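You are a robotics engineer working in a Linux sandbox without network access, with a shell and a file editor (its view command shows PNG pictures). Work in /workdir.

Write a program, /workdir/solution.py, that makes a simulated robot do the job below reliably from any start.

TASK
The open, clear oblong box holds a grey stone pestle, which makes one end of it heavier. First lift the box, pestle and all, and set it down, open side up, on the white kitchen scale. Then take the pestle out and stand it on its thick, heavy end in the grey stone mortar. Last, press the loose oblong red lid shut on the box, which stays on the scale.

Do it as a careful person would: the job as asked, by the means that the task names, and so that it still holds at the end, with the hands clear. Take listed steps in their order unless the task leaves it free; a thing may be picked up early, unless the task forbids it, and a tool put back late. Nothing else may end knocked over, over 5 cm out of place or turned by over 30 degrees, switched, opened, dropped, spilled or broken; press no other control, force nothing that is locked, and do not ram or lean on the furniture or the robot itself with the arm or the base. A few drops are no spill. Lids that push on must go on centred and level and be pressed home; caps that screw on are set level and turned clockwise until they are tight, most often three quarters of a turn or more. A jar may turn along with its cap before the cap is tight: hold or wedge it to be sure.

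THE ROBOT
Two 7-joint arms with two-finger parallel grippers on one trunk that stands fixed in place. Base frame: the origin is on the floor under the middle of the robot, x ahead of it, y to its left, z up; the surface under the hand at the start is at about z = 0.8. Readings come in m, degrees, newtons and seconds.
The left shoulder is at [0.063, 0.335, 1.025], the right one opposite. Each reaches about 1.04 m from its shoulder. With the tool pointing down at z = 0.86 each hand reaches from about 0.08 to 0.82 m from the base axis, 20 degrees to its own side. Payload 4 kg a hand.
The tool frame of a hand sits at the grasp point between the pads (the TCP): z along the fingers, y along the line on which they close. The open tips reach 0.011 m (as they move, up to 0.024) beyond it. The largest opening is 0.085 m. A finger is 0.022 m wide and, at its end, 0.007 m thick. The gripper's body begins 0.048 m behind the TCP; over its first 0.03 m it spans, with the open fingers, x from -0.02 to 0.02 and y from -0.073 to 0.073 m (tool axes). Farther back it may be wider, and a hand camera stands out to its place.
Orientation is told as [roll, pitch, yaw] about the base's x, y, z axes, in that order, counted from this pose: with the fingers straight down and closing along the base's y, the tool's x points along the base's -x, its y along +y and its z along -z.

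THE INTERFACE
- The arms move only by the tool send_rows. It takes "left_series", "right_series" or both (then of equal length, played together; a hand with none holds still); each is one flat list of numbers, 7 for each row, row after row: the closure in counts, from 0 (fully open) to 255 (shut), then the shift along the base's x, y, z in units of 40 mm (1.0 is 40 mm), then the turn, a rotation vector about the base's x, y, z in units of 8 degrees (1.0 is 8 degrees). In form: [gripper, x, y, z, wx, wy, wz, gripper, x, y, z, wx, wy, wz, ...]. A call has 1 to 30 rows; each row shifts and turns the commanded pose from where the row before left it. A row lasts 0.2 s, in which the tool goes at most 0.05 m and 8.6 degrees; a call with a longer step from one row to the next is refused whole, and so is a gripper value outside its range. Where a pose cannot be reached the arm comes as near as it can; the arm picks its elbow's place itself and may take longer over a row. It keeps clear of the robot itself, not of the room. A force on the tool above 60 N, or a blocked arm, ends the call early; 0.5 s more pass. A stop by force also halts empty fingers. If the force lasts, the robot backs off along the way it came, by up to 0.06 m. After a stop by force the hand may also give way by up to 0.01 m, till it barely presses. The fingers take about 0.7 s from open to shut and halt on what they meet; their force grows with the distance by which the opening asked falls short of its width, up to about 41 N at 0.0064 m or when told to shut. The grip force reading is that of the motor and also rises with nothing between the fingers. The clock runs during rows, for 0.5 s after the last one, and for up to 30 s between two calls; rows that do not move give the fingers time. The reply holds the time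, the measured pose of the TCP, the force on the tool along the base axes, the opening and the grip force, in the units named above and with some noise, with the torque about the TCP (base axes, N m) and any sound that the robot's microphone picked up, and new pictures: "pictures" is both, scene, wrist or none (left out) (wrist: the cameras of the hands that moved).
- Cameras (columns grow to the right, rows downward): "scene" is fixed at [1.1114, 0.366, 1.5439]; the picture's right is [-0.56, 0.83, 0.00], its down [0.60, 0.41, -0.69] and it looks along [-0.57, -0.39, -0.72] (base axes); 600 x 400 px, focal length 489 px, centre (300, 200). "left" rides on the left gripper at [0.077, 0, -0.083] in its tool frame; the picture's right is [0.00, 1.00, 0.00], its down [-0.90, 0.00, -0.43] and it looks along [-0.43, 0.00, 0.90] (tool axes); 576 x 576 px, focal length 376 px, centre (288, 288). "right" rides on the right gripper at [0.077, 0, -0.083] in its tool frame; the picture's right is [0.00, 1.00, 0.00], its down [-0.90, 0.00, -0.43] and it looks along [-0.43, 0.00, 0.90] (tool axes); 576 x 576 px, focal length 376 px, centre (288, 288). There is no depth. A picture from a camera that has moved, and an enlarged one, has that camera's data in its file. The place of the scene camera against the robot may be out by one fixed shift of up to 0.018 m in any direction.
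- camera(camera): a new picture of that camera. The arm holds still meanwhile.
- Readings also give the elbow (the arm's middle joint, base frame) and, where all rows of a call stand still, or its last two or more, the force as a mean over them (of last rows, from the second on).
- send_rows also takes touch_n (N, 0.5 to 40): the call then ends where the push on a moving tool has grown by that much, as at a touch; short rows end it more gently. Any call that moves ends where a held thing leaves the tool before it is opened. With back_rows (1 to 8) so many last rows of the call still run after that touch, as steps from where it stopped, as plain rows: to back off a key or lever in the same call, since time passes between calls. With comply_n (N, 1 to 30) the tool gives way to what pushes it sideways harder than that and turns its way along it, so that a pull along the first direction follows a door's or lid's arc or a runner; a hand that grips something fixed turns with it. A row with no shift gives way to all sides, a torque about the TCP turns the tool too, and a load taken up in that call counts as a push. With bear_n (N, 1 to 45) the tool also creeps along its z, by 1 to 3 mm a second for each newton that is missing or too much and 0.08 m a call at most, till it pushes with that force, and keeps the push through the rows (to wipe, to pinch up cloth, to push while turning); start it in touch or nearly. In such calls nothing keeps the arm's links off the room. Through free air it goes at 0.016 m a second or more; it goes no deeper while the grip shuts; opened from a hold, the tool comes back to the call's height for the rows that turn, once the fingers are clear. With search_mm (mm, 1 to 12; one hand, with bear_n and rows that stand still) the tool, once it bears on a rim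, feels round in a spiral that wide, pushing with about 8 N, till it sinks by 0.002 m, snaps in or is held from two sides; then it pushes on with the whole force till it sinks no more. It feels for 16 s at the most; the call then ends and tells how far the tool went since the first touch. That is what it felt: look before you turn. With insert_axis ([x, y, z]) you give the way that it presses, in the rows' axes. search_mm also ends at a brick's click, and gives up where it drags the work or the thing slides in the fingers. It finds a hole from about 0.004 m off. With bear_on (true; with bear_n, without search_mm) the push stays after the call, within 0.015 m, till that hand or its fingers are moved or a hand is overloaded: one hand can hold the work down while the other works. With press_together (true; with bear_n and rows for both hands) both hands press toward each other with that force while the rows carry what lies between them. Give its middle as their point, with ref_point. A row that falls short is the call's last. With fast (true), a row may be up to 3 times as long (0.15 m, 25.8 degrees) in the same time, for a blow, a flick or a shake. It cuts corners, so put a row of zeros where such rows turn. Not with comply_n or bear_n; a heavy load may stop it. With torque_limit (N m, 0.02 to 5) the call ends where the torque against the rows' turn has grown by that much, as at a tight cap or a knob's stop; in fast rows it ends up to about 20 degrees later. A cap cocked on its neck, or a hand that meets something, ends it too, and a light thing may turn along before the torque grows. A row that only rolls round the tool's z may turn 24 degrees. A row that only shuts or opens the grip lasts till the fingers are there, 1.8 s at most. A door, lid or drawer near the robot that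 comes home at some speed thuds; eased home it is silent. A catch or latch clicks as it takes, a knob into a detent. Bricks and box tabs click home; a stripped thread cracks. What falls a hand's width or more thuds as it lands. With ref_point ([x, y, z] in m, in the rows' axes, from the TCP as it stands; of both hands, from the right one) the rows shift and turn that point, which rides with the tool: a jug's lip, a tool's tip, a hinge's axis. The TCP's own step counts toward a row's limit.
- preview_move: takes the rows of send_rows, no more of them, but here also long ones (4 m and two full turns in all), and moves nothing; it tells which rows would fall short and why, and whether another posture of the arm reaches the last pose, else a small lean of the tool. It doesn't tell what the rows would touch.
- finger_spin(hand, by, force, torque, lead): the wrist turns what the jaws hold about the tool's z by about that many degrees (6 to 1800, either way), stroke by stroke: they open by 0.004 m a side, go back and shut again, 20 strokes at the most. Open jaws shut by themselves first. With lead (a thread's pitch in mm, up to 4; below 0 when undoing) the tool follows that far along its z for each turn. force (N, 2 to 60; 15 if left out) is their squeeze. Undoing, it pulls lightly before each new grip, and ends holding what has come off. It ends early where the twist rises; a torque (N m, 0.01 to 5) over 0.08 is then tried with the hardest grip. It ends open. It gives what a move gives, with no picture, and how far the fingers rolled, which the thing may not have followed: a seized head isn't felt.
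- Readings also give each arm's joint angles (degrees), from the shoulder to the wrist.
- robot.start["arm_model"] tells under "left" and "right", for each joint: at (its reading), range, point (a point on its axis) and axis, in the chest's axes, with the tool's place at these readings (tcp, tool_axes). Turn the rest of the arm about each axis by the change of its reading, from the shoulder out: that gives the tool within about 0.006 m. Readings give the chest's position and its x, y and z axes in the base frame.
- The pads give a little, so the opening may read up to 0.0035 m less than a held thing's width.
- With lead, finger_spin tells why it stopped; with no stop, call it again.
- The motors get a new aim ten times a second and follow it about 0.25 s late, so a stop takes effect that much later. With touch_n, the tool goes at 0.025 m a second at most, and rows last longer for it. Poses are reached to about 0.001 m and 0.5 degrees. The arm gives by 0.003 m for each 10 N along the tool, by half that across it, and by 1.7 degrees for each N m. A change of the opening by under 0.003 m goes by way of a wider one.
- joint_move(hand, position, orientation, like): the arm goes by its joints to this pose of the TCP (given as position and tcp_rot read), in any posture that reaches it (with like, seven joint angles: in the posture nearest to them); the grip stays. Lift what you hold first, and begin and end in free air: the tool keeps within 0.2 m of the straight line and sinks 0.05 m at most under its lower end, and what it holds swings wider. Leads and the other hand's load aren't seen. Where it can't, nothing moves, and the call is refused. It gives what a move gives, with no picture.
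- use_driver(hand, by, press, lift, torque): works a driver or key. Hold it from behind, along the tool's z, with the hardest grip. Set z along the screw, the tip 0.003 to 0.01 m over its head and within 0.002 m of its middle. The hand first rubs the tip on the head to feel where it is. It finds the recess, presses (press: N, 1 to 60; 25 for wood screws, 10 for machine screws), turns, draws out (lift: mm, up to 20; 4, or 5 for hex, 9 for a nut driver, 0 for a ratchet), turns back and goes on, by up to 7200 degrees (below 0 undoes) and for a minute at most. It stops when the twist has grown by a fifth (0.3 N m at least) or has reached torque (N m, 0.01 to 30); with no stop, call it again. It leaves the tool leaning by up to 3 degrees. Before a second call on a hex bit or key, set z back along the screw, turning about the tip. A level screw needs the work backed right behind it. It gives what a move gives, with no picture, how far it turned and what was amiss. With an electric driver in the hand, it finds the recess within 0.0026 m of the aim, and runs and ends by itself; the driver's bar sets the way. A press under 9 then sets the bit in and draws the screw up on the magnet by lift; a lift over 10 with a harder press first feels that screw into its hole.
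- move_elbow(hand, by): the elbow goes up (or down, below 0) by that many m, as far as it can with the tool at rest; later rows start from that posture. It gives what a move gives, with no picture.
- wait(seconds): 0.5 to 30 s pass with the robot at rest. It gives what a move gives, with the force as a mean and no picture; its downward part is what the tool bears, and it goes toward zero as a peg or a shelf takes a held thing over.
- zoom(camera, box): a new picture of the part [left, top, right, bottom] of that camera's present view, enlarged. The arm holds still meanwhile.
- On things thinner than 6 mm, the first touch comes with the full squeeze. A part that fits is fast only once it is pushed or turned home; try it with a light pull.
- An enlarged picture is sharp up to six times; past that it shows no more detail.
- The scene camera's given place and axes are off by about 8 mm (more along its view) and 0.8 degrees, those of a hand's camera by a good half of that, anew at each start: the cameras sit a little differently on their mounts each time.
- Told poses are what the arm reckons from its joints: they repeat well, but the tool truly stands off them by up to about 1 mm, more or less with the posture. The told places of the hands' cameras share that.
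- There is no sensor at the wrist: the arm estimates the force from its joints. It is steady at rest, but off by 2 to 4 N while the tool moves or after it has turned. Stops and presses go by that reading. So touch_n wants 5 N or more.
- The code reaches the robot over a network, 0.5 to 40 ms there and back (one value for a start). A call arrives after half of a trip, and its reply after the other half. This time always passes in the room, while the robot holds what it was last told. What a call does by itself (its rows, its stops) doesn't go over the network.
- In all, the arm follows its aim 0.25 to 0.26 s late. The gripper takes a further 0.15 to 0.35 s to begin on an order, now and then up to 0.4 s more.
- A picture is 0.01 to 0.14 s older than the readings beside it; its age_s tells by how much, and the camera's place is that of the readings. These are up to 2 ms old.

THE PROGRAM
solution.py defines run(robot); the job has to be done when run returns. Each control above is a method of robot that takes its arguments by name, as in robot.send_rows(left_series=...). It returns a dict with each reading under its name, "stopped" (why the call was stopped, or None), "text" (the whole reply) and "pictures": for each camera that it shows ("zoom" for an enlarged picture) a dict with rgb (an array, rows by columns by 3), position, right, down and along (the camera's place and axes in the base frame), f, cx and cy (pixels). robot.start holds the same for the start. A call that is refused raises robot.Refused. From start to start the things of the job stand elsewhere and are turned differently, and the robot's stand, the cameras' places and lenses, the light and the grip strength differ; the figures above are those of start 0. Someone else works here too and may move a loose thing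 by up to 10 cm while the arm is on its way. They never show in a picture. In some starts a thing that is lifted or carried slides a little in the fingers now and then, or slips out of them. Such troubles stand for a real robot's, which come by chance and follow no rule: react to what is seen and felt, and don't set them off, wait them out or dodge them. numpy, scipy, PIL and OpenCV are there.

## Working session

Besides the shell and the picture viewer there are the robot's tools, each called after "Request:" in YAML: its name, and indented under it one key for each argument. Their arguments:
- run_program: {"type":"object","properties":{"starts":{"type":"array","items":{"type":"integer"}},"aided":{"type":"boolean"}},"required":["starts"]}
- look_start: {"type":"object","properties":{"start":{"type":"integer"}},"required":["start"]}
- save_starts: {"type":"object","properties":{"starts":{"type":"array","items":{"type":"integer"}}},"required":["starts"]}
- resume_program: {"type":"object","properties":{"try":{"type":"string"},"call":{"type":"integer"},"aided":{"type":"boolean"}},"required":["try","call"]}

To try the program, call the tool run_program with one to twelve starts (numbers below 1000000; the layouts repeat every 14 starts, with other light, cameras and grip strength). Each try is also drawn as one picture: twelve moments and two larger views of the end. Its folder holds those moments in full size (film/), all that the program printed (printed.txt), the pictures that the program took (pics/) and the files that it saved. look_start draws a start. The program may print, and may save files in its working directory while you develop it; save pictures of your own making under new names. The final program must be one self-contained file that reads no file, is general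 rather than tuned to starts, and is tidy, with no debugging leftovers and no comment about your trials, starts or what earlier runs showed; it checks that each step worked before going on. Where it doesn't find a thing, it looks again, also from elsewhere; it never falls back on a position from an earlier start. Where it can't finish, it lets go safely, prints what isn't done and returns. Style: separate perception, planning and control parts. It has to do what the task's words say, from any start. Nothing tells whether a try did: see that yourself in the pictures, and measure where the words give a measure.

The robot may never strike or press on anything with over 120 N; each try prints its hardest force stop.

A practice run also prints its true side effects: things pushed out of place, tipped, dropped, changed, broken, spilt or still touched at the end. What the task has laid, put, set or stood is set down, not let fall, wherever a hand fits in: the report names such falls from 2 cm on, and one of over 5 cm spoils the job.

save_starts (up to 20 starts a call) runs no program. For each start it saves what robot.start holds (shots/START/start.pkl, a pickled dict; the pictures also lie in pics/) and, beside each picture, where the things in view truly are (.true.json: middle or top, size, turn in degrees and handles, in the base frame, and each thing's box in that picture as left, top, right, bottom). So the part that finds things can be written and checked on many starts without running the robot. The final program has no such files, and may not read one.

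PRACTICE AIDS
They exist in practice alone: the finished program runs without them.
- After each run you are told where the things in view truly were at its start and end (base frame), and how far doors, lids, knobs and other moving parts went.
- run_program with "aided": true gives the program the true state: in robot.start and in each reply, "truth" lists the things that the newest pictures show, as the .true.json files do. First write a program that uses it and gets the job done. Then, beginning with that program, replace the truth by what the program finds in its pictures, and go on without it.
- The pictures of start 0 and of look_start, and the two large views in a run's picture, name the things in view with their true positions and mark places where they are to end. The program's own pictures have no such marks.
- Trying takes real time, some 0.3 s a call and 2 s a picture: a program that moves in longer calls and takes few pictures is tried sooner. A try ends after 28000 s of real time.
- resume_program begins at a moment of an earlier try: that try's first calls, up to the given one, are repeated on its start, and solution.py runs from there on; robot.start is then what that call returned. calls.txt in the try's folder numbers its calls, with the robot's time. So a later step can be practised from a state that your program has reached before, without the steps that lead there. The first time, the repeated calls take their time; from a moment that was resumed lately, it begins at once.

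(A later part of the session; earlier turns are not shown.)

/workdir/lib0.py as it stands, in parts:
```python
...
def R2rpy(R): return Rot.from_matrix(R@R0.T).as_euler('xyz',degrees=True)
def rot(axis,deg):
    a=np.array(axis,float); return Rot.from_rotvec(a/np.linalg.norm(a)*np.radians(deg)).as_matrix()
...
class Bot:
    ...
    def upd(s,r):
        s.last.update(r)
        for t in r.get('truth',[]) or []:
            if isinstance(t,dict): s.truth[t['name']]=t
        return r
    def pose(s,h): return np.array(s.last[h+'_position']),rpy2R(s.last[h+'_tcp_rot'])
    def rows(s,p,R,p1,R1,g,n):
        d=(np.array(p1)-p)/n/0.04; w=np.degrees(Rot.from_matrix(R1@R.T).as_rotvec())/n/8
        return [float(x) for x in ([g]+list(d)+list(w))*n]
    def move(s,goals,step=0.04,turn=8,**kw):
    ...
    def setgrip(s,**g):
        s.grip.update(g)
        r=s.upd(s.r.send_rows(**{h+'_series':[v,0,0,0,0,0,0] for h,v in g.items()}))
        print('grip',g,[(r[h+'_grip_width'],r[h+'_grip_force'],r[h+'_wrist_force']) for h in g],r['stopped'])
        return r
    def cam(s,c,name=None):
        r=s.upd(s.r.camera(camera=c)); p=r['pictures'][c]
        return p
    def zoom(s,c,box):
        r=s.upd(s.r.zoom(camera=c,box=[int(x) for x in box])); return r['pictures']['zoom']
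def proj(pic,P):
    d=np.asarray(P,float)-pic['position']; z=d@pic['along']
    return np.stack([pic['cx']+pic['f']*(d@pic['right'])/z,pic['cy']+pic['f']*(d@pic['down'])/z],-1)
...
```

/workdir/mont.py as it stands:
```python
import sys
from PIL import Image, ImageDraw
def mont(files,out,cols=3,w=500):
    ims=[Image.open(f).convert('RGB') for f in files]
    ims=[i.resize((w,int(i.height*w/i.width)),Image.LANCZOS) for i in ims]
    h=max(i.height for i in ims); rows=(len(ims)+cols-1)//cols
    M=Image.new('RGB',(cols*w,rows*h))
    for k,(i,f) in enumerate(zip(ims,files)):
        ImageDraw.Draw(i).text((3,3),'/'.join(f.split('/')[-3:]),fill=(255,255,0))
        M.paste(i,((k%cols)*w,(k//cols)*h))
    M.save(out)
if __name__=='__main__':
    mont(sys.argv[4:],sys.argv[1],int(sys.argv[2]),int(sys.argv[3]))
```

Request:
run_program:
  starts: [11]
  aided: true

```text
start 11: the program ran to its end; ended at 21 s after 19 calls; force stops 0; side effects: none; picture: runs/006_start11/film.png
truly, at the start (base frame, m): food box middle [0.398, 0.616, 0.83], turned -94.0 degrees; kitchen scale pan top [0.458, 0.38, 0.818], turned -90.0 degrees; pestle middle [0.399, 0.615, 0.843], turned -85.0 degrees; tongs middle [0.426, 0.165, 0.815], turned 2.0 degrees; kitchen scale middle [0.44, 0.38, 0.809], turned -90.0 degrees; kitchen scale tare button middle [0.354, 0.325, 0.819], slid to -0.0 (shut 0.0, open 0.002); lid middle [0.57, 0.6, 0.818], turned -90.0 degrees; bean tub lid middle [0.72, 0.385, 0.897], turned -90.0 degrees; soup spoon middle [0.615, 0.24, 0.809], turned -86.0 degrees; bean tub middle [0.72, 0.385, 0.85], turned -90.0 degrees
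truly, at the end (base frame, m): food box middle [0.461, 0.381, 0.848], turned -89.0 degrees; kitchen scale pan top [0.458, 0.38, 0.818], turned -90.0 degrees; pestle middle [0.462, 0.38, 0.861], turned -80.0 degrees; kitchen scale middle [0.44, 0.38, 0.809], turned -90.0 degrees; kitchen scale tare button middle [0.354, 0.325, 0.819], slid to -0.0 (shut 0.0, open 0.002); tongs middle [0.426, 0.165, 0.815], turned 2.0 degrees; soup spoon middle [0.615, 0.24, 0.809], turned -86.0 degrees; bean tub lid middle [0.72, 0.385, 0.897], turned -90.0 degrees; lid middle [0.57, 0.6, 0.818], turned -90.0 degrees; bean tub middle [0.72, 0.385, 0.85], turned -90.0 degrees; steel mixing bowl middle [0.78, 0.2, 0.845], turned -90.0 degrees
truly, parts that move: kitchen scale tare button slides from 0 (shut) to 2 (open) mm: -0 at the start, -0 to -0 on the way, -0 at the end
grip {'left': 180} [(0.0253, 0.2, [-0.2, 0.1, -0.6])] None
move left [0.3558 0.6067 0.9296] err [-0.5 -0.2 -0.4] 0.2 F [-2.5, 0.2, 0.2] M [0.27, -0.21, -0.1] w 0.0253 [-19.4, 22.0, 32.1, 105.4, -13.7, 56.4, -28.5]
move left [0.3566 0.6062 0.8555] err [ 0.3 -0.7 -0.5] 0.2 F [-0.3, -0.1, 2.7] M [0.07, 0.09, 0.08] w 0.0253 [-22.5, 29.1, 28.7, 111.3, -19.4, 44.3, -23.9]
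grip {'left': 255} [(0.0079, 26.5, [1.1, -0.3, 4.2])] None
   T food box [0.399, 0.616, 0.831] -94.0 2 [0.8, 0.863]
   T pestle [0.401, 0.615, 0.845] -84.0 18 [0.802, 0.887]
move left [0.3555 0.6078 0.8991] err [-0.8  0.9 -0.9] 1.2 F [0.7, 0.7, -4.2] M [-0.01, 0.29, -0.1] w 0.0073 [-20.4, 25.4, 31.2, 107.0, -15.3, 52.7, -27.6]
   T food box [0.394, 0.618, 0.869] -94.0 8 [0.832, 0.905]
   T pestle [0.397, 0.617, 0.882] -82.0 20 [0.838, 0.926]
[0.7, 0.9, -4.0] [-0.05, 0.3, -0.09]
   T food box [0.394, 0.618, 0.868] -94.0 8 [0.832, 0.905]
   T pestle [0.397, 0.617, 0.881] -82.0 20 [0.837, 0.925]
move left [0.4219 0.3678 0.8996] err [ 0.9 -0.2 -0.4] 0.5 F [-1.0, 1.6, -3.7] M [-0.26, 0.12, 0.05] w 0.0073 [15.6, 19.2, 28.1, 115.7, -12.4, 47.4, -70.3]
   T food box [0.461, 0.381, 0.87] -90.0 6 [0.835, 0.906]
   T pestle [0.463, 0.38, 0.883] -79.0 19 [0.84, 0.927]
stopped stopped in row 6 (left hand): the force on the tool changed by as much as was asked; the c
move left [0.4216 0.3679 0.8808] err [ 0.6 -0.1 10.8] 0.6 F [1.0, -0.4, -1.7] M [-0.14, 0.31, -0.1] w 0.0068 [15.0, 21.3, 27.4, 117.3, -13.8, 44.0, -69.5]
   T food box [0.461, 0.381, 0.852] -90.0 6 [0.817, 0.886]
   T pestle [0.463, 0.38, 0.865] -79.0 19 [0.821, 0.908]
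grip {'left': 180} [(0.0249, 0.0, [0.6, 0.3, 1.2])] None
move left [0.4216 0.368  0.9697] err [ 0.6  0.  -0.3] 0.4 F [1.1, -0.8, 0.0] M [0.12, 0.13, -0.12] w 0.0249 [18.4, 13.0, 29.8, 108.3, -7.2, 60.5, -75.4]
   T food box [0.461, 0.381, 0.848] -89.0 0 [0.818, 0.879]
   T pestle [0.462, 0.38, 0.861] -80.0 18 [0.819, 0.904]
```

```bash
cd /workdir; python3 mont.py tmp/a.png 3 450 $(ls runs/006_start11/pics/*.png | grep -v 000_)
```

```text
(no output)
```

View /workdir/tmp/a.png

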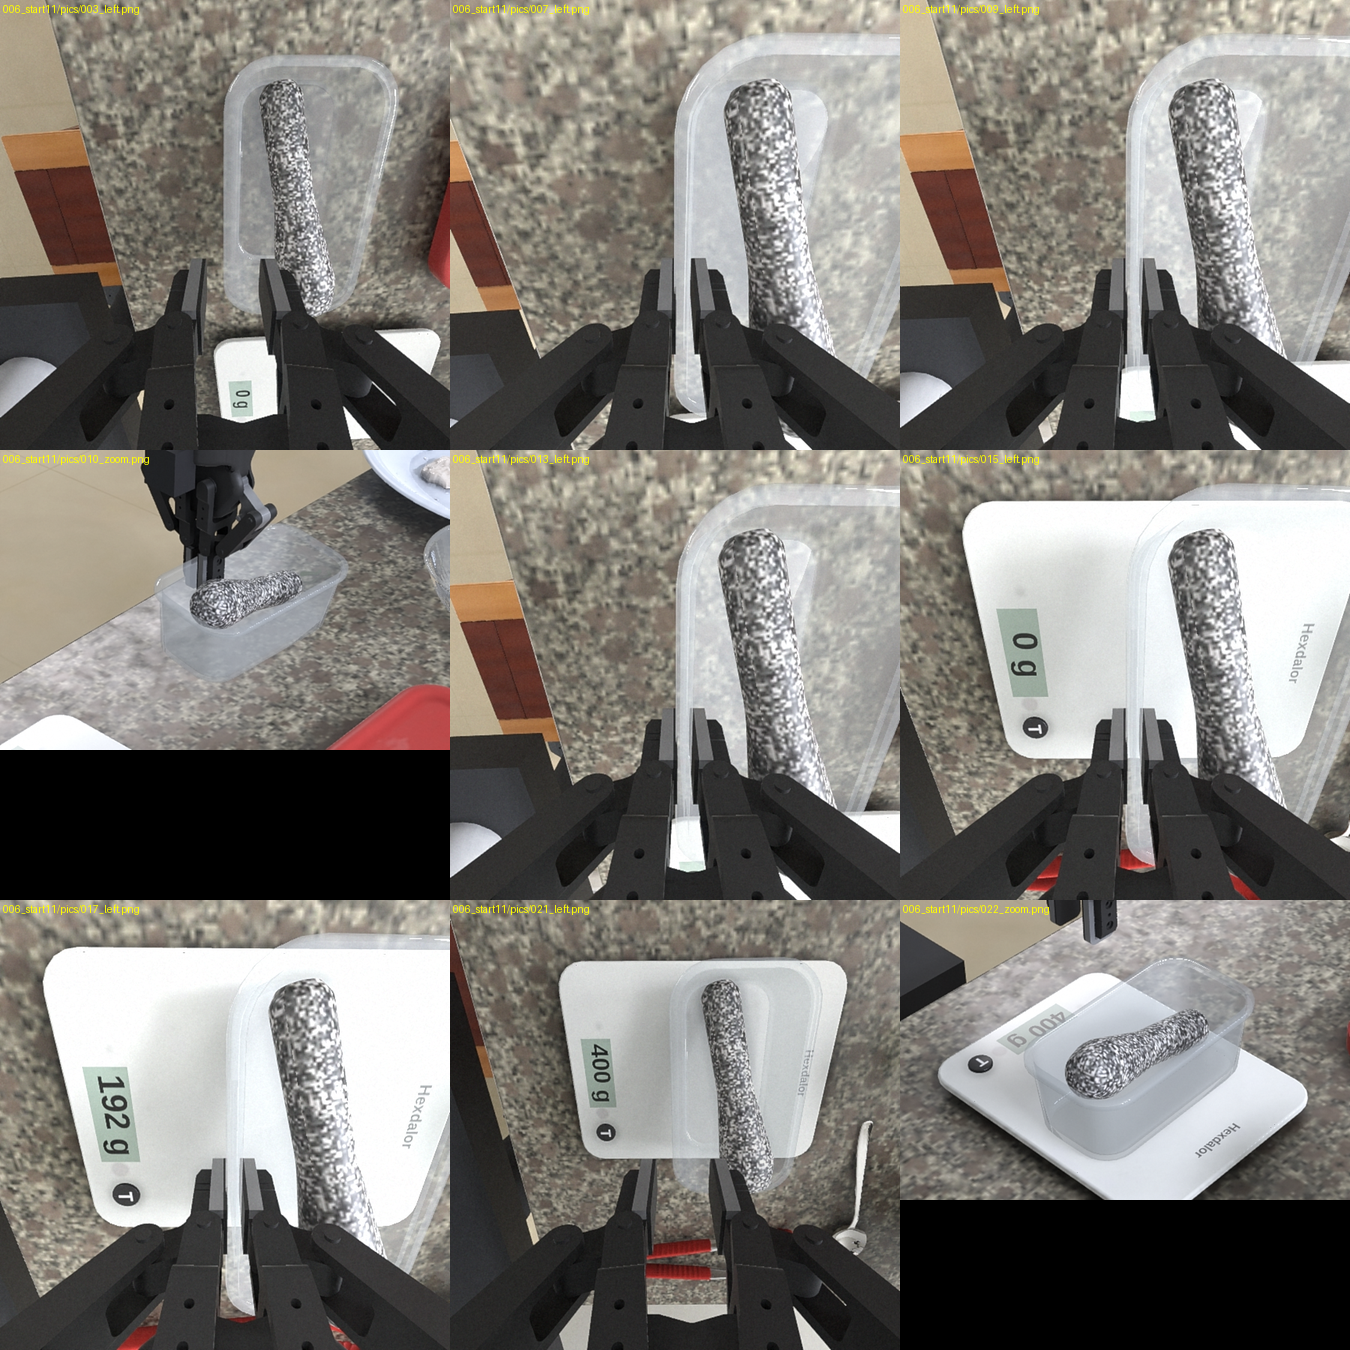

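```bash
cd /workdir
cat > kin.py <<'EOF'
import numpy as np
from scipy.spatial.transform import Rotation as Rot
class Kin:
    def __init__(s,start,hand):
        m=start['arm_model'][hand]
        C=np.array(start['chest axes']).T; o=np.array(start['chest position'])
        s.q0=np.radians(m['at']); s.lim=np.radians(m['range'])
        s.pt=np.array(m['point'])@C.T+o; s.ax=np.array(m['axis'])@C.T; s.ax/=np.linalg.norm(s.ax,axis=1)[:,None]
        s.tcp=C@np.array(m['tcp'])+o; s.R=C@np.array(m['tool_axes']).T
        s.K=[np.array([[0,-a[2],a[1]],[a[2],0,-a[0]],[-a[1],a[0],0]]) for a in s.ax]
        s.K2=[k@k for k in s.K]
    def fk(s,q):
        R=np.eye(3); t=np.zeros(3); P=np.zeros((7,3)); A=np.zeros((7,3))
        for i in range(7):
            P[i]=R@s.pt[i]+t; A[i]=R@s.ax[i]
            d=q[i]-s.q0[i]; Ri=np.eye(3)+np.sin(d)*s.K[i]+(1-np.cos(d))*s.K2[i]
            t=t+R@(s.pt[i]-Ri@s.pt[i]); R=R@Ri
        return R@s.tcp+t,R@s.R,P,A
    def ik(s,p,R,q,it=60,margin=np.radians(4)):
        q=np.array(q,float)
        for k in range(it):
            p0,R0,P,A=s.fk(q)
            e=np.r_[p-p0,0.3*Rot.from_matrix(R@R0.T).as_rotvec()]
            if np.linalg.norm(e)<3e-4: break
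            J=np.vstack([np.cross(A,p0-P).T,0.3*A.T])
            dq=J.T@np.linalg.solve(J@J.T+1e-4*np.eye(6),e)
            dq*=min(1,0.3/np.abs(dq).max())
            q=np.clip(q+dq,s.lim[:,0]+margin,s.lim[:,1]-margin)
        return q,np.linalg.norm(e)
EOF
python3 -c "
import pickle,numpy as np,time
from kin import *; from lib0 import *
s=pickle.load(open('shots/11/start.pkl','rb'))
k=Kin(s,'left')
np.set_printoptions(precision=4,suppress=True)
for q in ([18.4, 13.0, 29.8, 108.3, -7.2, 60.5, -75.4],[7.3, 83.6, 107.3, 80.1, -85.4, 108.3, -175.3],[0,0,0,0,0,0,0]):
    p,R,P,A=k.fk(np.radians(q)); print(p,R2rpy(R)); 
print(P,A)
k=Kin(s,'right');p,R,P,A=k.fk(np.zeros(7)); print(p,R,P,A)
k=Kin(s,'left')
rng=np.random.default_rng(0)
def sols(p,R,n=40):
    out=[]
    for i in range(n):
        q,e=k.ik(p,R,rng.uniform(k.lim[:,0],k.lim[:,1])*0.7)
        if e<1e-3: out.append((np.degrees(q).round(),k.fk(q)[2][3].round(2)))
    return out
d=rot(Z,-80)@[1,0,0]
for flip in (0,180):
  t=45
  R=rot(Z,-80)@rot([0,1,0],-t)@R0@rot(Z,flip)
  print(flip,R[:,2],R[:,0])
  for x in sols(np.array([0.462,0.38,0.861]),R)[:6]: print(x)
  a=np.cos(np.radians(18))*d+np.sin(np.radians(18))*Z
  at=R.T@a
  Rf=rot(Z,15)@rot([0,1,0],-63)@R0@rot(Z,180-flip)
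  print('final',Rf@at)
  for x in sols(np.array([0.838,0.596,0.91]),Rf)[:6]: print(x)
"
```

```text
[0.4214 0.3676 0.9695] [  0.0413   0.1656 -90.2947]
[0.5536 0.58   0.8478] [ 0.9639  0.3012 69.9607]
[0.0597 0.3287 2.0695] [179.9993  -0.008   -0.0032]
[[0.06   0.3301 0.8965]
 [0.06   0.3355 1.0249]
 [0.06   0.3418 1.2353]
 [0.0599 0.3354 1.4456]
 [0.0599 0.3291 1.6541]
 [0.0599 0.3289 1.76  ]
 [0.0598 0.3287 1.9275]] [[ 0.      0.     -1.    ]
 [ 0.0001  1.      0.    ]
 [-0.0001  0.      1.    ]
 [ 0.0001  1.      0.    ]
 [-0.0002  0.      1.    ]
 [ 0.0001  1.     -0.    ]
 [-0.0001  0.      1.    ]]
[ 0.0599 -0.3286  2.0694] [[-1.     -0.0002 -0.0001]
 [ 0.0002 -1.      0.    ]
 [-0.0001  0.      1.    ]] [[ 0.0598 -0.3299  0.8965]
 [ 0.0599 -0.3353  1.0249]
 [ 0.0598 -0.3417  1.2353]
 [ 0.0599 -0.3353  1.4456]
 [ 0.0598 -0.3289  1.654 ]
 [ 0.0598 -0.3288  1.7599]
 [ 0.0598 -0.3286  1.9274]] [[ 0.      0.      1.    ]
 [ 0.0001  1.      0.    ]
 [-0.     -0.     -1.    ]
 [ 0.0002  1.     -0.    ]
 [ 0.0001 -0.     -1.    ]
 [ 0.0003  1.     -0.    ]
 [ 0.0001 -0.     -1.    ]]
0 [ 0.1228 -0.6964 -0.7071] [-0.1228  0.6964 -0.7071]
(array([115., -48., 140., 106., -16.,  52., -57.]), array([0.21, 0.6 , 1.31]))
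(array([ 101.,  -73.,  101.,  107.,   31.,   55., -103.]), array([0.15, 0.72, 1.16]))
(array([-13.,  45.,  35., 106., -59.,  83., -19.]), array([0.35, 0.4 , 1.32]))
(array([  1.,  56.,  61., 107., -69., 101., -10.]), array([0.41, 0.33, 1.26]))
(array([-60.,  48., -37., 104., -20.,  53., -56.]), array([0.21, 0.6 , 1.31]))
(array([111., -52., 132., 107.,  -8.,  51., -65.]), array([0.19, 0.63, 1.29]))
final [-0. -0. -1.]
(array([  5.,  61.,  49.,  86.,  41., -37., -71.]), array([0.43, 0.3 , 1.22]))
(array([-23.,  53.,  -3.,  85.,  12., -20.,  -7.]), array([0.37, 0.46, 1.28]))
(array([-51.,  71., -63.,  83., 141.,  35., -92.]), array([0.3 , 0.64, 1.17]))
(array([-49.,  67., -56.,  83., -37., -31.,  81.]), array([0.31, 0.63, 1.19]))
(array([-39.,  58., -33.,  84., -22., -22.,  47.]), array([0.33, 0.56, 1.25]))
(array([ -44.,  112., -130.,   84.,  -24.,  -70.,  148.]), array([0.33, 0.62, 0.87]))
180 [ 0.1228 -0.6964 -0.7071] [ 0.1228 -0.6964  0.7071]
(array([ -77.,   83.,  -90.,  104., -136.,  -64., -117.]), array([0.14, 0.74, 1.08]))
(array([ -58.,  118., -141.,  105., -104., -110., -145.]), array([0.24, 0.66, 0.83]))
(array([ 121., -120.,   36.,  106.,   75.,  113.,   34.]), array([0.25, 0.64, 0.82]))
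(array([-77.,  83., -90., 104.,  44.,  64.,  63.]), array([0.14, 0.74, 1.08]))
(array([102., -95.,  76., 107.,  56.,  76.,  52.]), array([0.16, 0.74, 0.99]))
(array([-75.,  68., -72., 104.,  22.,  53.,  84.]), array([0.15, 0.71, 1.19]))
final [-0.  0. -1.]
(array([ -24.,   53.,   -6.,   85., -171.,   20.,   -2.]), array([0.36, 0.47, 1.28]))
(array([ 132., -112.,   52.,   86.,  -26.,  -69.,  -32.]), array([0.33, 0.62, 0.87]))
(array([131., -64., 129.,  86., 148.,  28.,  71.]), array([0.32, 0.61, 1.21]))
(array([  8., 110., 129.,  86.,  20., -76.,  39.]), array([0.45, 0.29, 0.88]))
(array([ 13.,  73.,  71.,  86.,  41., -50.,  89.]), array([0.45, 0.25, 1.15]))
(array([ 15.,  82.,  85.,  86.,  38., -57.,  77.]), array([0.47, 0.23, 1.08]))
```

```bash
cd /workdir; cat >> lib0.py <<'EOF'
def jmove(b,h,p,R,like=None):
    kw={} if like is None else {'like':[float(x) for x in like]}
    t=b.last['time']
    r=b.upd(b.r.joint_move(hand=h,position=[float(x) for x in p],orientation=[float(x) for x in R2rpy(R)],**kw))
    p1,R1=b.pose(h)
    print('jmove',np.round((p1-p)*1000,1),round(np.degrees(Rot.from_matrix(R1@R.T).magnitude()),1),r[h+'_joint angles'],r['stopped'],'dt',round(r['time']-t,1),'F',r[h+'_wrist_force'],'M',r[h+'_moment'],'w',r[h+'_grip_width'])
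    return r
def helpers(b,robot):
    def zs(P,s=75):
        sc=robot.start['pictures'].get('scene') or b.cam('scene')
        u,v=proj(sc,P); u=np.clip(u,s,600-s); v=np.clip(v,s/1.5+1,399-s/1.5); b.zoom('scene',[u-s,v-s/1.5,u+s,v+s/1.5])
    def tr(*ns):
        for n in ns:
            t=b.truth.get(n)
            if t: print('   T',n,t.get('centre'),t.get('yaw'),t.get('tilt'),t.get('foot_top_z'),t.get('size'),t.get('handles',''))
    return zs,tr
EOF
cat > body.py <<'EOF'
def run(robot):
    b=Bot(robot); zs,tr=helpers(b,robot)
    print(robot.start.keys())
    b.grip['left']=180
    c=np.array([0.462,0.38,0.861]); d=rot(Z,-80)@[1,0,0]
    a=np.cos(np.radians(18))*d+np.sin(np.radians(18))*Z
    t=35
    R=rot(Z,-80)@rot([0,1,0],-t)@R0
    g=c-0.005*a
    b.setgrip(left=125)
    b.move({'left':(g-0.1*R[:,2]+0.03*Z,R)})
    b.cam('left')
    b.move({'left':(g-0.05*R[:,2],R)})
    b.move({'left':(g,R)},step=0.01,touch_n=6)
    b.cam('left'); tr('food box','pestle'); zs(c)
    b.setgrip(left=255)
    b.cam('left'); tr('food box','pestle')
    b.move({'left':(g+0.03*Z,R)},step=0.005)
    b.cam('left'); tr('food box','pestle')
    b.move({'left':(g+0.16*Z,R)},step=0.03)
    b.cam('left'); tr('food box','pestle')
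    Rf=rot(Z,15)@rot([0,1,0],-(108-t))@R0@rot(Z,180)
    m=np.array([0.838,0.596,0.824])
    jmove(b,'left',m+Z*0.20-[0.1,0.03,0],Rf,[-24,53,-6,85,12,-20,170])
    b.cam('left'); tr('food box','pestle','mortar'); zs(m+0.1*Z,100)
    b.move({'left':(m+Z*0.18,Rf)})
    b.cam('left');
    b.move({'left':(m+Z*0.10,Rf)},step=0.02)
    b.move({'left':(m+Z*0.07,Rf)},step=0.003,touch_n=6)
    b.cam('left'); tr('pestle','mortar'); zs(m+0.1*Z,100)
    b.setgrip(left=100)
    b.upd(robot.wait(seconds=2))
    b.cam('left'); tr('pestle','mortar')
    p,_=b.pose('left')
    b.move({'left':(p-0.1*Rf[:,2],Rf)},step=0.02)
    b.upd(robot.wait(seconds=5))
    b.cam('left'); tr('pestle','mortar'); zs(m+0.1*Z,100)
EOF
cat lib0.py body.py > solution.py
```

```text
(no output)
```

Request:
resume_program:
  try: "006_start11"
  call: 19
  aided: true

```text
start 11: the program crashed; ended at 32 s after 15 calls; force stops 0; side effects: pestle is still touched; picture: runs/007_start11/film.png
truly, at the start (base frame, m): food box middle [0.398, 0.616, 0.83], turned -94.0 degrees; kitchen scale pan top [0.458, 0.38, 0.818], turned -90.0 degrees; pestle middle [0.399, 0.615, 0.843], turned -85.0 degrees; tongs middle [0.426, 0.165, 0.815], turned 2.0 degrees; kitchen scale middle [0.44, 0.38, 0.809], turned -90.0 degrees; kitchen scale tare button middle [0.354, 0.325, 0.819], slid to -0.0 (shut 0.0, open 0.002); lid middle [0.57, 0.6, 0.818], turned -90.0 degrees; bean tub lid middle [0.72, 0.385, 0.897], turned -90.0 degrees; soup spoon middle [0.615, 0.24, 0.809], turned -86.0 degrees; bean tub middle [0.72, 0.385, 0.85], turned -90.0 degrees
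truly, at the end (base frame, m): food box middle [0.461, 0.379, 0.848], turned -88.0 degrees; kitchen scale pan top [0.458, 0.38, 0.818], turned -90.0 degrees; pestle middle [0.463, 0.373, 1.012], turned -79.0 degrees; kitchen scale middle [0.44, 0.38, 0.809], turned -90.0 degrees; kitchen scale tare button middle [0.354, 0.325, 0.819], slid to -0.0 (shut 0.0, open 0.002); bean tub lid middle [0.72, 0.385, 0.897], turned -90.0 degrees; tongs middle [0.426, 0.165, 0.815], turned 2.0 degrees; lid middle [0.57, 0.6, 0.818], turned -90.0 degrees; bean tub middle [0.72, 0.385, 0.85], turned -90.0 degrees; soup spoon middle [0.615, 0.24, 0.809], turned -86.0 degrees; steel mixing bowl middle [0.78, 0.2, 0.845], turned -90.0 degrees; starch tub lid middle [0.87, 0.4, 0.897], turned -90.0 degrees; starch tub middle [0.87, 0.4, 0.85], turned -90.0 degrees
truly, parts that move: kitchen scale tare button slides from 0 (shut) to 2 (open) mm: -0 at the start, -0 to -0 on the way, -0 at the end
044 [-19.2, 29.5, 28.9, 95.9, -41.0, 85.1, -38.7]
move left [0.4561 0.4129 0.8998] err [-0.1 -0.  -0.6] 0.3 F [0.8, 0.3, 1.1] M [0.08, -0.01, -0.11] w 0.044 [-17.8, 34.5, 26.3, 103.7, -45.7, 74.4, -32.8]
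stopped stopped in row 5 (left hand): the force on the tool changed by as much as was asked; the c
move left [0.4601 0.3902 0.869 ] err [-1.1  5.5  9.5] 0.1 F [-0.7, -0.6, 0.7] M [-0.09, -0.08, 0.26] w 0.0436 [-16.0, 36.7, 24.5, 107.0, -48.9, 69.0, -30.9]
   T food box [0.46, 0.38, 0.848] -88.0 0 [0.818, 0.879] [0.162, 0.09, 0.061] 
   T pestle [0.462, 0.379, 0.861] -79.0 18 [0.819, 0.904] [0.151, 0.039, 0.039] [[0.457, 0.406, 0.848]]
grip {'left': 255} [(0.0279, 25.6, [-2.2, 0.0, -1.0])] None
   T food box [0.46, 0.381, 0.848] -88.0 0 [0.818, 0.879] [0.162, 0.09, 0.061] 
   T pestle [0.461, 0.38, 0.861] -79.0 18 [0.819, 0.904] [0.151, 0.039, 0.039] [[0.456, 0.406, 0.848]]
move left [0.4622 0.3845 0.8901] err [ 1.  -0.2  0.6] 0.3 F [0.3, 0.3, -4.5] M [-0.09, 0.11, -0.03] w 0.0279 [-14.8, 34.3, 24.9, 106.1, -47.4, 70.8, -33.9]
   T food box [0.461, 0.379, 0.848] -88.0 0 [0.818, 0.879] [0.162, 0.09, 0.061] 
   T pestle [0.464, 0.373, 0.883] -79.0 19 [0.84, 0.926] [0.151, 0.039, 0.039] [[0.459, 0.399, 0.87]]
move left [0.4607 0.3848 1.0197] err [-0.5  0.1  0.2] 0.2 F [0.4, -1.4, -5.9] M [-0.03, -0.02, -0.03] w 0.0279 [-12.5, 22.6, 27.2, 96.1, -40.0, 85.5, -49.0]
   T food box [0.461, 0.379, 0.848] -88.0 0 [0.818, 0.879] [0.162, 0.09, 0.061] 
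   T pestle [0.463, 0.373, 1.012] -79.0 18 [0.97, 1.055] [0.151, 0.039, 0.039] [[0.458, 0.4, 0.999]]
Traceback (most recent call last):
  File "solution.py", line 98, in run
    jmove(b,'left',m+Z*0.20-[0.1,0.03,0],Rf,[-24,53,-6,85,12,-20,170])
    ~~~~~^^^^^^^^^^^^^^^^^^^^^^^^^^^^^^^^^^^^^^^^^^^^^^^^^^^^^^^^^^^^^
  File "solution.py", line 62, in jmove
    r=b.upd(b.r.joint_move(hand=h,position=[float(x) for x in p],orientation=[float(x) for x in R2rpy(R)],**kw))
            ~~~~~~~~~~~~~~^^^^^^^^^^^^^^^^^^^^^^^^^^^^^^^^^^^^^^^^^^^^^^^^^^^^^^^^^^^^^^^^^^^^^^^^^^^^^^^^^^^^^
Refused: it found no way there; nothing moved
```

```bash
cd /workdir; cat runs/007_start11/calls.txt | tail -16 | tr '\n' ';'; python3 mont.py tmp/a.png 3 450 $(ls runs/007_start11/pics/*.png | tail -6)
```

```text
18 20.8 s camera;19 20.9 s zoom;20 22.2 s send_rows;21 23.7 s send_rows;22 23.7 s camera;23 24.6 s send_rows;24 27.0 s send_rows;25 27.0 s camera;26 27.1 s camera;27 27.1 s zoom;28 28.9 s send_rows;29 28.9 s camera;30 30.4 s send_rows;31 30.4 s camera;32 31.9 s send_rows;33 31.9 s camera;
```

View /workdir/tmp/a.png

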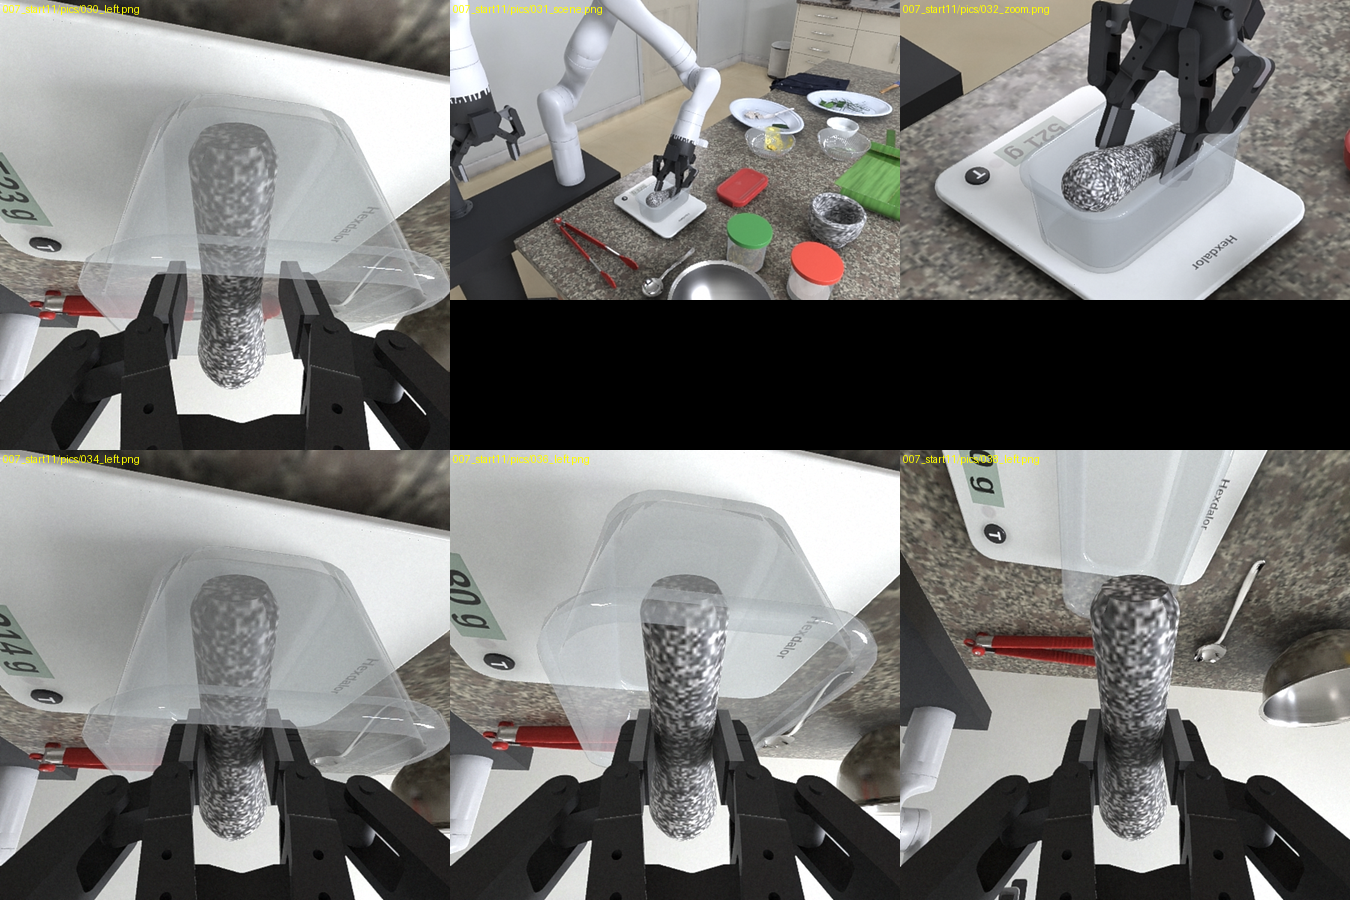

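```bash
cd /workdir; cat >> lib0.py <<'EOF'
def follow(b,h,poses,**kw):
    """poses: list of (p,R), each within a row's limit of the former"""
    while poses:
        p,R=b.pose(h); rows=[]
        for p1,R1 in poses[:30]:
            rows+=b.rows(p,R,p1,R1,b.grip[h],1); p,R=p1,R1
        poses=poses[30:]
        t=b.last['time']
        r=b.upd(b.r.send_rows(**{h+'_series':rows},**kw))
        p1,R1=b.pose(h)
        print('follow',len(rows)//7,np.round((p1-p)*1000,1),round(np.degrees(Rot.from_matrix(R1@R.T).magnitude()),1),r[h+'_joint angles'],r['stopped'],'dt',round(r['time']-t,1),'F',r[h+'_wrist_force'],'M',r[h+'_moment'],'w',r[h+'_grip_width'])
    return r
def joint_path(k,q0,q1,p0,p1):
    n=10
    while True:
        ps=[k.fk(q0+(q1-q0)*s)[:2] for s in np.linspace(0,1,n+1)]
        if max(np.degrees(Rot.from_matrix(b[1]@a[1].T).magnitude()) for a,b in zip(ps,ps[1:]))<7.5 and max(np.linalg.norm(a[0]-b[0]) for a,b in zip(ps,ps[1:]))<0.04: return ps[1:]
        n+=2
EOF
cat > body.py <<'EOF'
def run(robot):
    b=Bot(robot); zs,tr=helpers(b,robot)
    k=Kin(START,'left')
    b.grip['left']=255; t=35
    Rf=rot(Z,15)@rot([0,1,0],-(108-t))@R0@rot(Z,180)
    m=np.array([0.838,0.596,0.824])
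    q0=np.radians(b.last['left_joint angles'])
    pf=m+Z*0.20-[0.1,0.03,0]
    q1,e=k.ik(pf,Rf,np.radians([-24,53,-6,85,12,-20,170])); print(np.degrees(q1).round(),e)
    q1b,e=k.ik(pf,Rf,np.radians([-24,53,-6,85,12,-20,-170])); print(np.degrees(q1b).round(),e)
    q1,e=k.ik(pf,Rf,np.radians([-10,40,30,95,-130,30,-50])); print(np.degrees(q1).round(),e)
    ps=joint_path(k,q0,q1,None,None); print([p.round(2).tolist() for p,_ in ps[::3]])
    follow(b,'left',ps)
    off=0.011*Rf[:,2]
    b.cam('left'); tr('food box','pestle','mortar'); zs(m+0.1*Z,100)
    b.move({'left':(m+Z*0.18-off,Rf)})
    b.cam('left');tr('pestle','mortar')
    b.move({'left':(m+Z*0.10-off,Rf)},step=0.02)
    b.move({'left':(m+Z*0.07-off,Rf)},step=0.003,touch_n=6)
    b.cam('left'); tr('pestle','mortar'); zs(m+0.1*Z,100)
    b.setgrip(left=100)
    b.upd(robot.wait(seconds=2))
    b.cam('left'); tr('pestle','mortar')
    p,_=b.pose('left')
    b.move({'left':(p-0.1*Rf[:,2],Rf)},step=0.02)
    b.upd(robot.wait(seconds=5))
    b.cam('left'); tr('pestle','mortar'); zs(m+0.1*Z,100)
EOF
python3 -c "
import pickle
s=pickle.load(open('shots/11/start.pkl','rb'))
print('START=',{k:s[k] for k in ('arm_model','chest axes','chest position')})" > st11.py
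cat lib0.py kin.py st11.py body.py > solution.py
```

```text
(no output)
```

Request:
resume_program:
  try: "007_start11"
  call: 33
  aided: true

```text
start 11: the program ran to its end; ended at 54 s after 19 calls; force stops 0; side effects: none; picture: runs/008_start11/film.png
truly, at the start (base frame, m): food box middle [0.398, 0.616, 0.83], turned -94.0 degrees; kitchen scale pan top [0.458, 0.38, 0.818], turned -90.0 degrees; pestle middle [0.399, 0.615, 0.843], turned -85.0 degrees; tongs middle [0.426, 0.165, 0.815], turned 2.0 degrees; kitchen scale middle [0.44, 0.38, 0.809], turned -90.0 degrees; kitchen scale tare button middle [0.354, 0.325, 0.819], slid to -0.0 (shut 0.0, open 0.002); lid middle [0.57, 0.6, 0.818], turned -90.0 degrees; bean tub lid middle [0.72, 0.385, 0.897], turned -90.0 degrees; soup spoon middle [0.615, 0.24, 0.809], turned -86.0 degrees; bean tub middle [0.72, 0.385, 0.85], turned -90.0 degrees
truly, at the end (base frame, m): food box middle [0.461, 0.379, 0.848], turned -88.0 degrees; pestle middle [0.837, 0.595, 0.899], turned 11.0 degrees; mortar top [0.838, 0.596, 0.824], turned 176.0 degrees; mortar middle [0.838, 0.596, 0.845], turned 176.0 degrees; bean tub lid middle [0.72, 0.385, 0.897], turned -90.0 degrees; lid middle [0.57, 0.6, 0.818], turned -90.0 degrees; bean tub middle [0.72, 0.385, 0.85], turned -90.0 degrees; starch tub lid middle [0.87, 0.4, 0.897], turned -90.0 degrees; starch tub middle [0.87, 0.4, 0.85], turned -90.0 degrees; tongs middle [0.426, 0.165, 0.815], turned 2.0 degrees; glass paste bowl middle [0.521, 0.834, 0.832], turned -90.0 degrees; kitchen scale middle [0.44, 0.38, 0.809], turned -90.0 degrees; steel mixing bowl middle [0.78, 0.2, 0.845], turned -90.0 degrees; bean paste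 lump middle [0.522, 0.862, 0.811]; soup spoon middle [0.615, 0.24, 0.809], turned -86.0 degrees; banana leaf middle [0.842, 0.935, 0.801], its own corners [[0.776, 1.06, 0.801], [0.759, 0.82, 0.801], [0.909, 0.81, 0.801], [0.925, 1.049, 0.801]], 100% lying open
truly, parts that move: kitchen scale tare button slides from 0 (shut) to 2 (open) mm: -0 at the start, -0 to -0 on the way, -0 at the end
[-64.  66. -79. 108. -28. -51.  82.] 1.0115918397405822e-06
[ 20.  54.  70. 111.  34. -58. -67.] 3.460501995728692e-05
[  24.   76.   96.  111. -147.   74.   85.] 1.4036696890022834e-05
[[0.47, 0.38, 1.01], [0.51, 0.38, 0.99], [0.55, 0.39, 0.96], [0.59, 0.41, 0.94], [0.62, 0.43, 0.92], [0.65, 0.47, 0.91], [0.67, 0.5, 0.91], [0.69, 0.53, 0.92], [0.71, 0.56, 0.95], [0.73, 0.57, 0.99]]
follow 30 [-0.3 -0.3 -0.2] 0.2 [7.5, 41.0, 44.7, 110.7, -151.7, 46.7, 136.0] None dt 6.6 F [-0.7, -1.3, -1.7] M [-0.18, 0.37, -0.14] w 0.0273
   T food box [0.461, 0.379, 0.848] -88.0 0 [0.818, 0.879] [0.162, 0.09, 0.061] 
   T pestle [0.749, 0.569, 1.011] -87.0 90 [0.936, 1.087] [0.151, 0.039, 0.039] [[0.753, 0.57, 1.041]]
   T mortar [0.838, 0.596, 0.845] 176.0 0 [0.8, 0.89] [0.13, 0.127, 0.09] 
move left [0.828  0.593  1.0066] err [ 0.2 -0.3 -0.6] 0.2 F [-0.9, -0.9, -0.9] M [-0.33, 0.47, -0.17] w 0.0273 [2.6, 50.5, 40.9, 91.9, -150.3, 39.0, 128.8]
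   T pestle [0.84, 0.596, 0.994] -58.0 90 [0.918, 1.07] [0.151, 0.039, 0.039] [[0.843, 0.597, 1.024]]
   T mortar [0.838, 0.596, 0.845] 176.0 0 [0.8, 0.89] [0.13, 0.127, 0.09] 
move left [0.8279 0.5939 0.9277] err [0.1 0.6 0.5] 0.2 F [-1.3, -1.6, -2.9] M [-0.02, 0.08, -0.01] w 0.0268 [2.7, 59.9, 41.5, 93.0, -159.8, 46.6, 133.0]
stopped stopped in row 9 (left hand): the force on the tool changed by as much as was asked; the c
move left [0.8282 0.5931 0.9117] err [ 0.4 -0.2 14.5] 0.4 F [1.0, 2.0, 0.5] M [-0.06, 0.16, -0.25] w 0.0268 [2.9, 62.0, 41.7, 92.8, -161.5, 48.0, 133.4]
   T pestle [0.84, 0.596, 0.899] -43.0 90 [0.824, 0.975] [0.151, 0.039, 0.039] [[0.844, 0.597, 0.929]]
   T mortar [0.838, 0.596, 0.845] 176.0 0 [0.8, 0.89] [0.13, 0.127, 0.09] 
grip {'left': 100} [(0.0524, 0.1, [0.5, 2.1, 1.4])] None
   T pestle [0.837, 0.595, 0.899] 11.0 93 [0.823, 0.975] [0.151, 0.039, 0.039] [[0.84, 0.595, 0.929]]
   T mortar [0.838, 0.596, 0.845] 176.0 0 [0.8, 0.89] [0.13, 0.127, 0.09] 
move left [0.7348 0.5676 0.9409] err [-1.  -0.7 -0. ] 0.4 F [1.4, 1.4, 1.5] M [-0.08, 0.37, -0.2] w 0.0524 [7.1, 53.0, 44.7, 113.0, -160.6, 57.8, 138.0]
   T pestle [0.837, 0.595, 0.899] 11.0 93 [0.823, 0.975] [0.151, 0.039, 0.039] [[0.84, 0.595, 0.929]]
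   T mortar [0.838, 0.596, 0.845] 176.0 0 [0.8, 0.89] [0.13, 0.127, 0.09]
```

```bash
cd /workdir; cat runs/008_start11/calls.txt | tail -3 | tr '\n' ';'; python3 mont.py tmp/a.png 3 450 $(ls runs/008_start11/pics/*.png | tail -9)
```

```text
50 54.1 s camera;51 54.1 s camera;52 54.2 s zoom;
```

View /workdir/tmp/a.png

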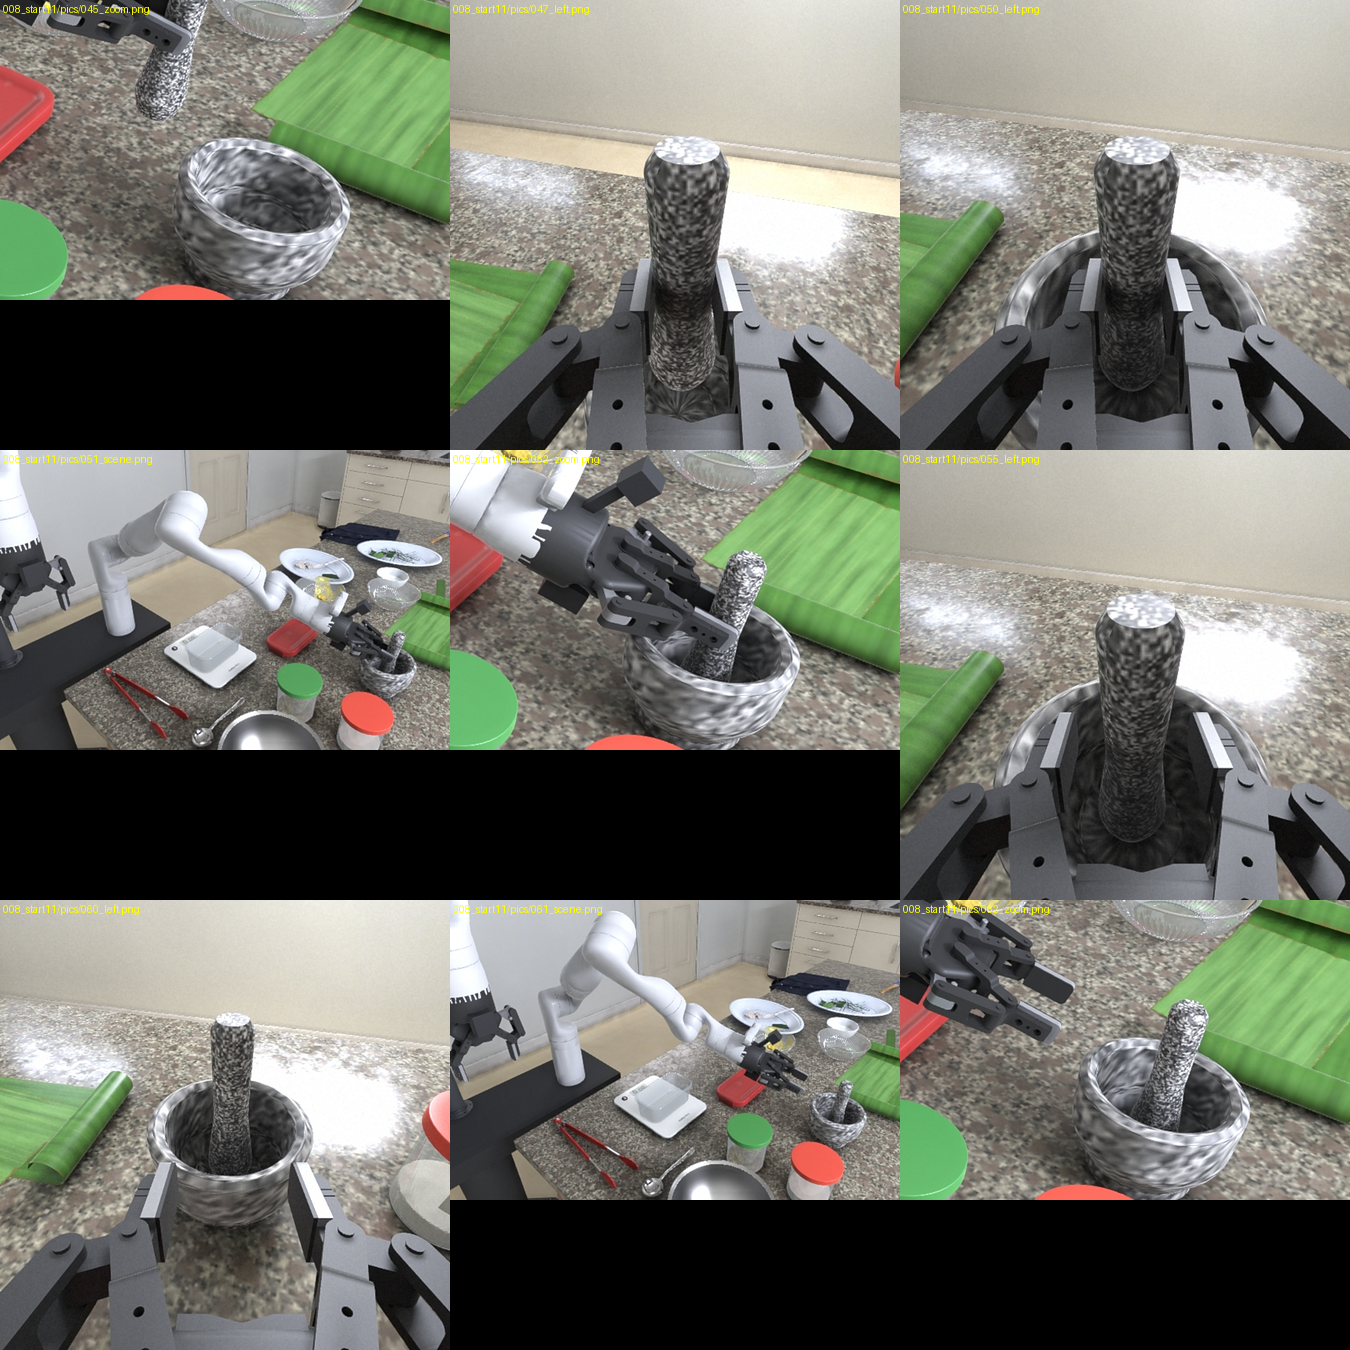

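```bash
cd /workdir
cat > body.py <<'EOF'
def run(robot):
    b=Bot(robot); zs,tr=helpers(b,robot)
    k=Kin(START,'left')
    b.grip['left']=170
    R=rot(Z,-90)@R0
    p,Rc=b.pose('left'); b.move({'left':(p+[-0.03,0,0.1],Rc)})
    q0=np.radians(b.last['left_joint angles'])
    q1,e=k.ik(np.array([0.526,0.60,1.05]),R,np.radians([-21,40,16,80,-11,60,-51]))
    ps=joint_path(k,q0,q1,None,None); print([p.round(2).tolist() for p,_ in ps[::3]])
    ps=[(np.array([p[0],p[1],max(p[2],1.0)]),R_) for p,R_ in ps]
    follow(b,'left',ps)
    b.move({'left':(np.array([0.526,0.60,0.88]),R)})
    b.move({'left':(np.array([0.526,0.60,0.8475]),R)},step=0.01)
    b.setgrip(left=255)
    b.move({'left':(np.array([0.526,0.60,0.95]),R)},step=0.02)
    b.cam('left'); tr('lid','food box')
    R=rot(Z,-88)@R0; n=rot(Z,-88)@[0,1,0]; d=rot(Z,-88)@[1,0,0]
    c=np.array([0.461,0.379,0]); g=c-0.043*n-0.000*d
    b.move({'left':(g+0.95*Z,R)})
    b.cam('left'); tr('lid','food box')
    b.move({'left':(g+0.932*Z,R)})
    b.cam('left'); tr('lid','food box'); zs(c+0.87*Z,50)
    r=b.move({'left':(g+0.895*Z,R)},step=0.002,touch_n=6); print(r['text'][-300:])
    b.cam('left'); tr('lid','food box'); zs(c+0.87*Z,50)
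    b.setgrip(left=170)
    b.move({'left':(g+0.94*Z,R)},step=0.02)
    b.cam('left'); tr('lid','food box'); zs(c+0.87*Z,50)
    b.setgrip(left=255)
    b.move({'left':(c+0.94*Z,R)},step=0.02)
    for f in (10,20,30,40):
        r=b.move({'left':(c+0.885*Z,R)},step=0.002,touch_n=10); print([l for l in r['text'].split('\n') if not l.startswith(('left_','right_','chest'))]); print([k for k in r if not k.startswith(('left_','right_','chest'))])
        b.cam('left'); tr('lid','food box')
    b.move({'left':(c+0.97*Z,R)},step=0.02)
    b.cam('left'); tr('lid','food box'); zs(c+0.87*Z,50)
EOF
cat lib0.py kin.py st11.py body.py > solution.py
```

```text
(no output)
```

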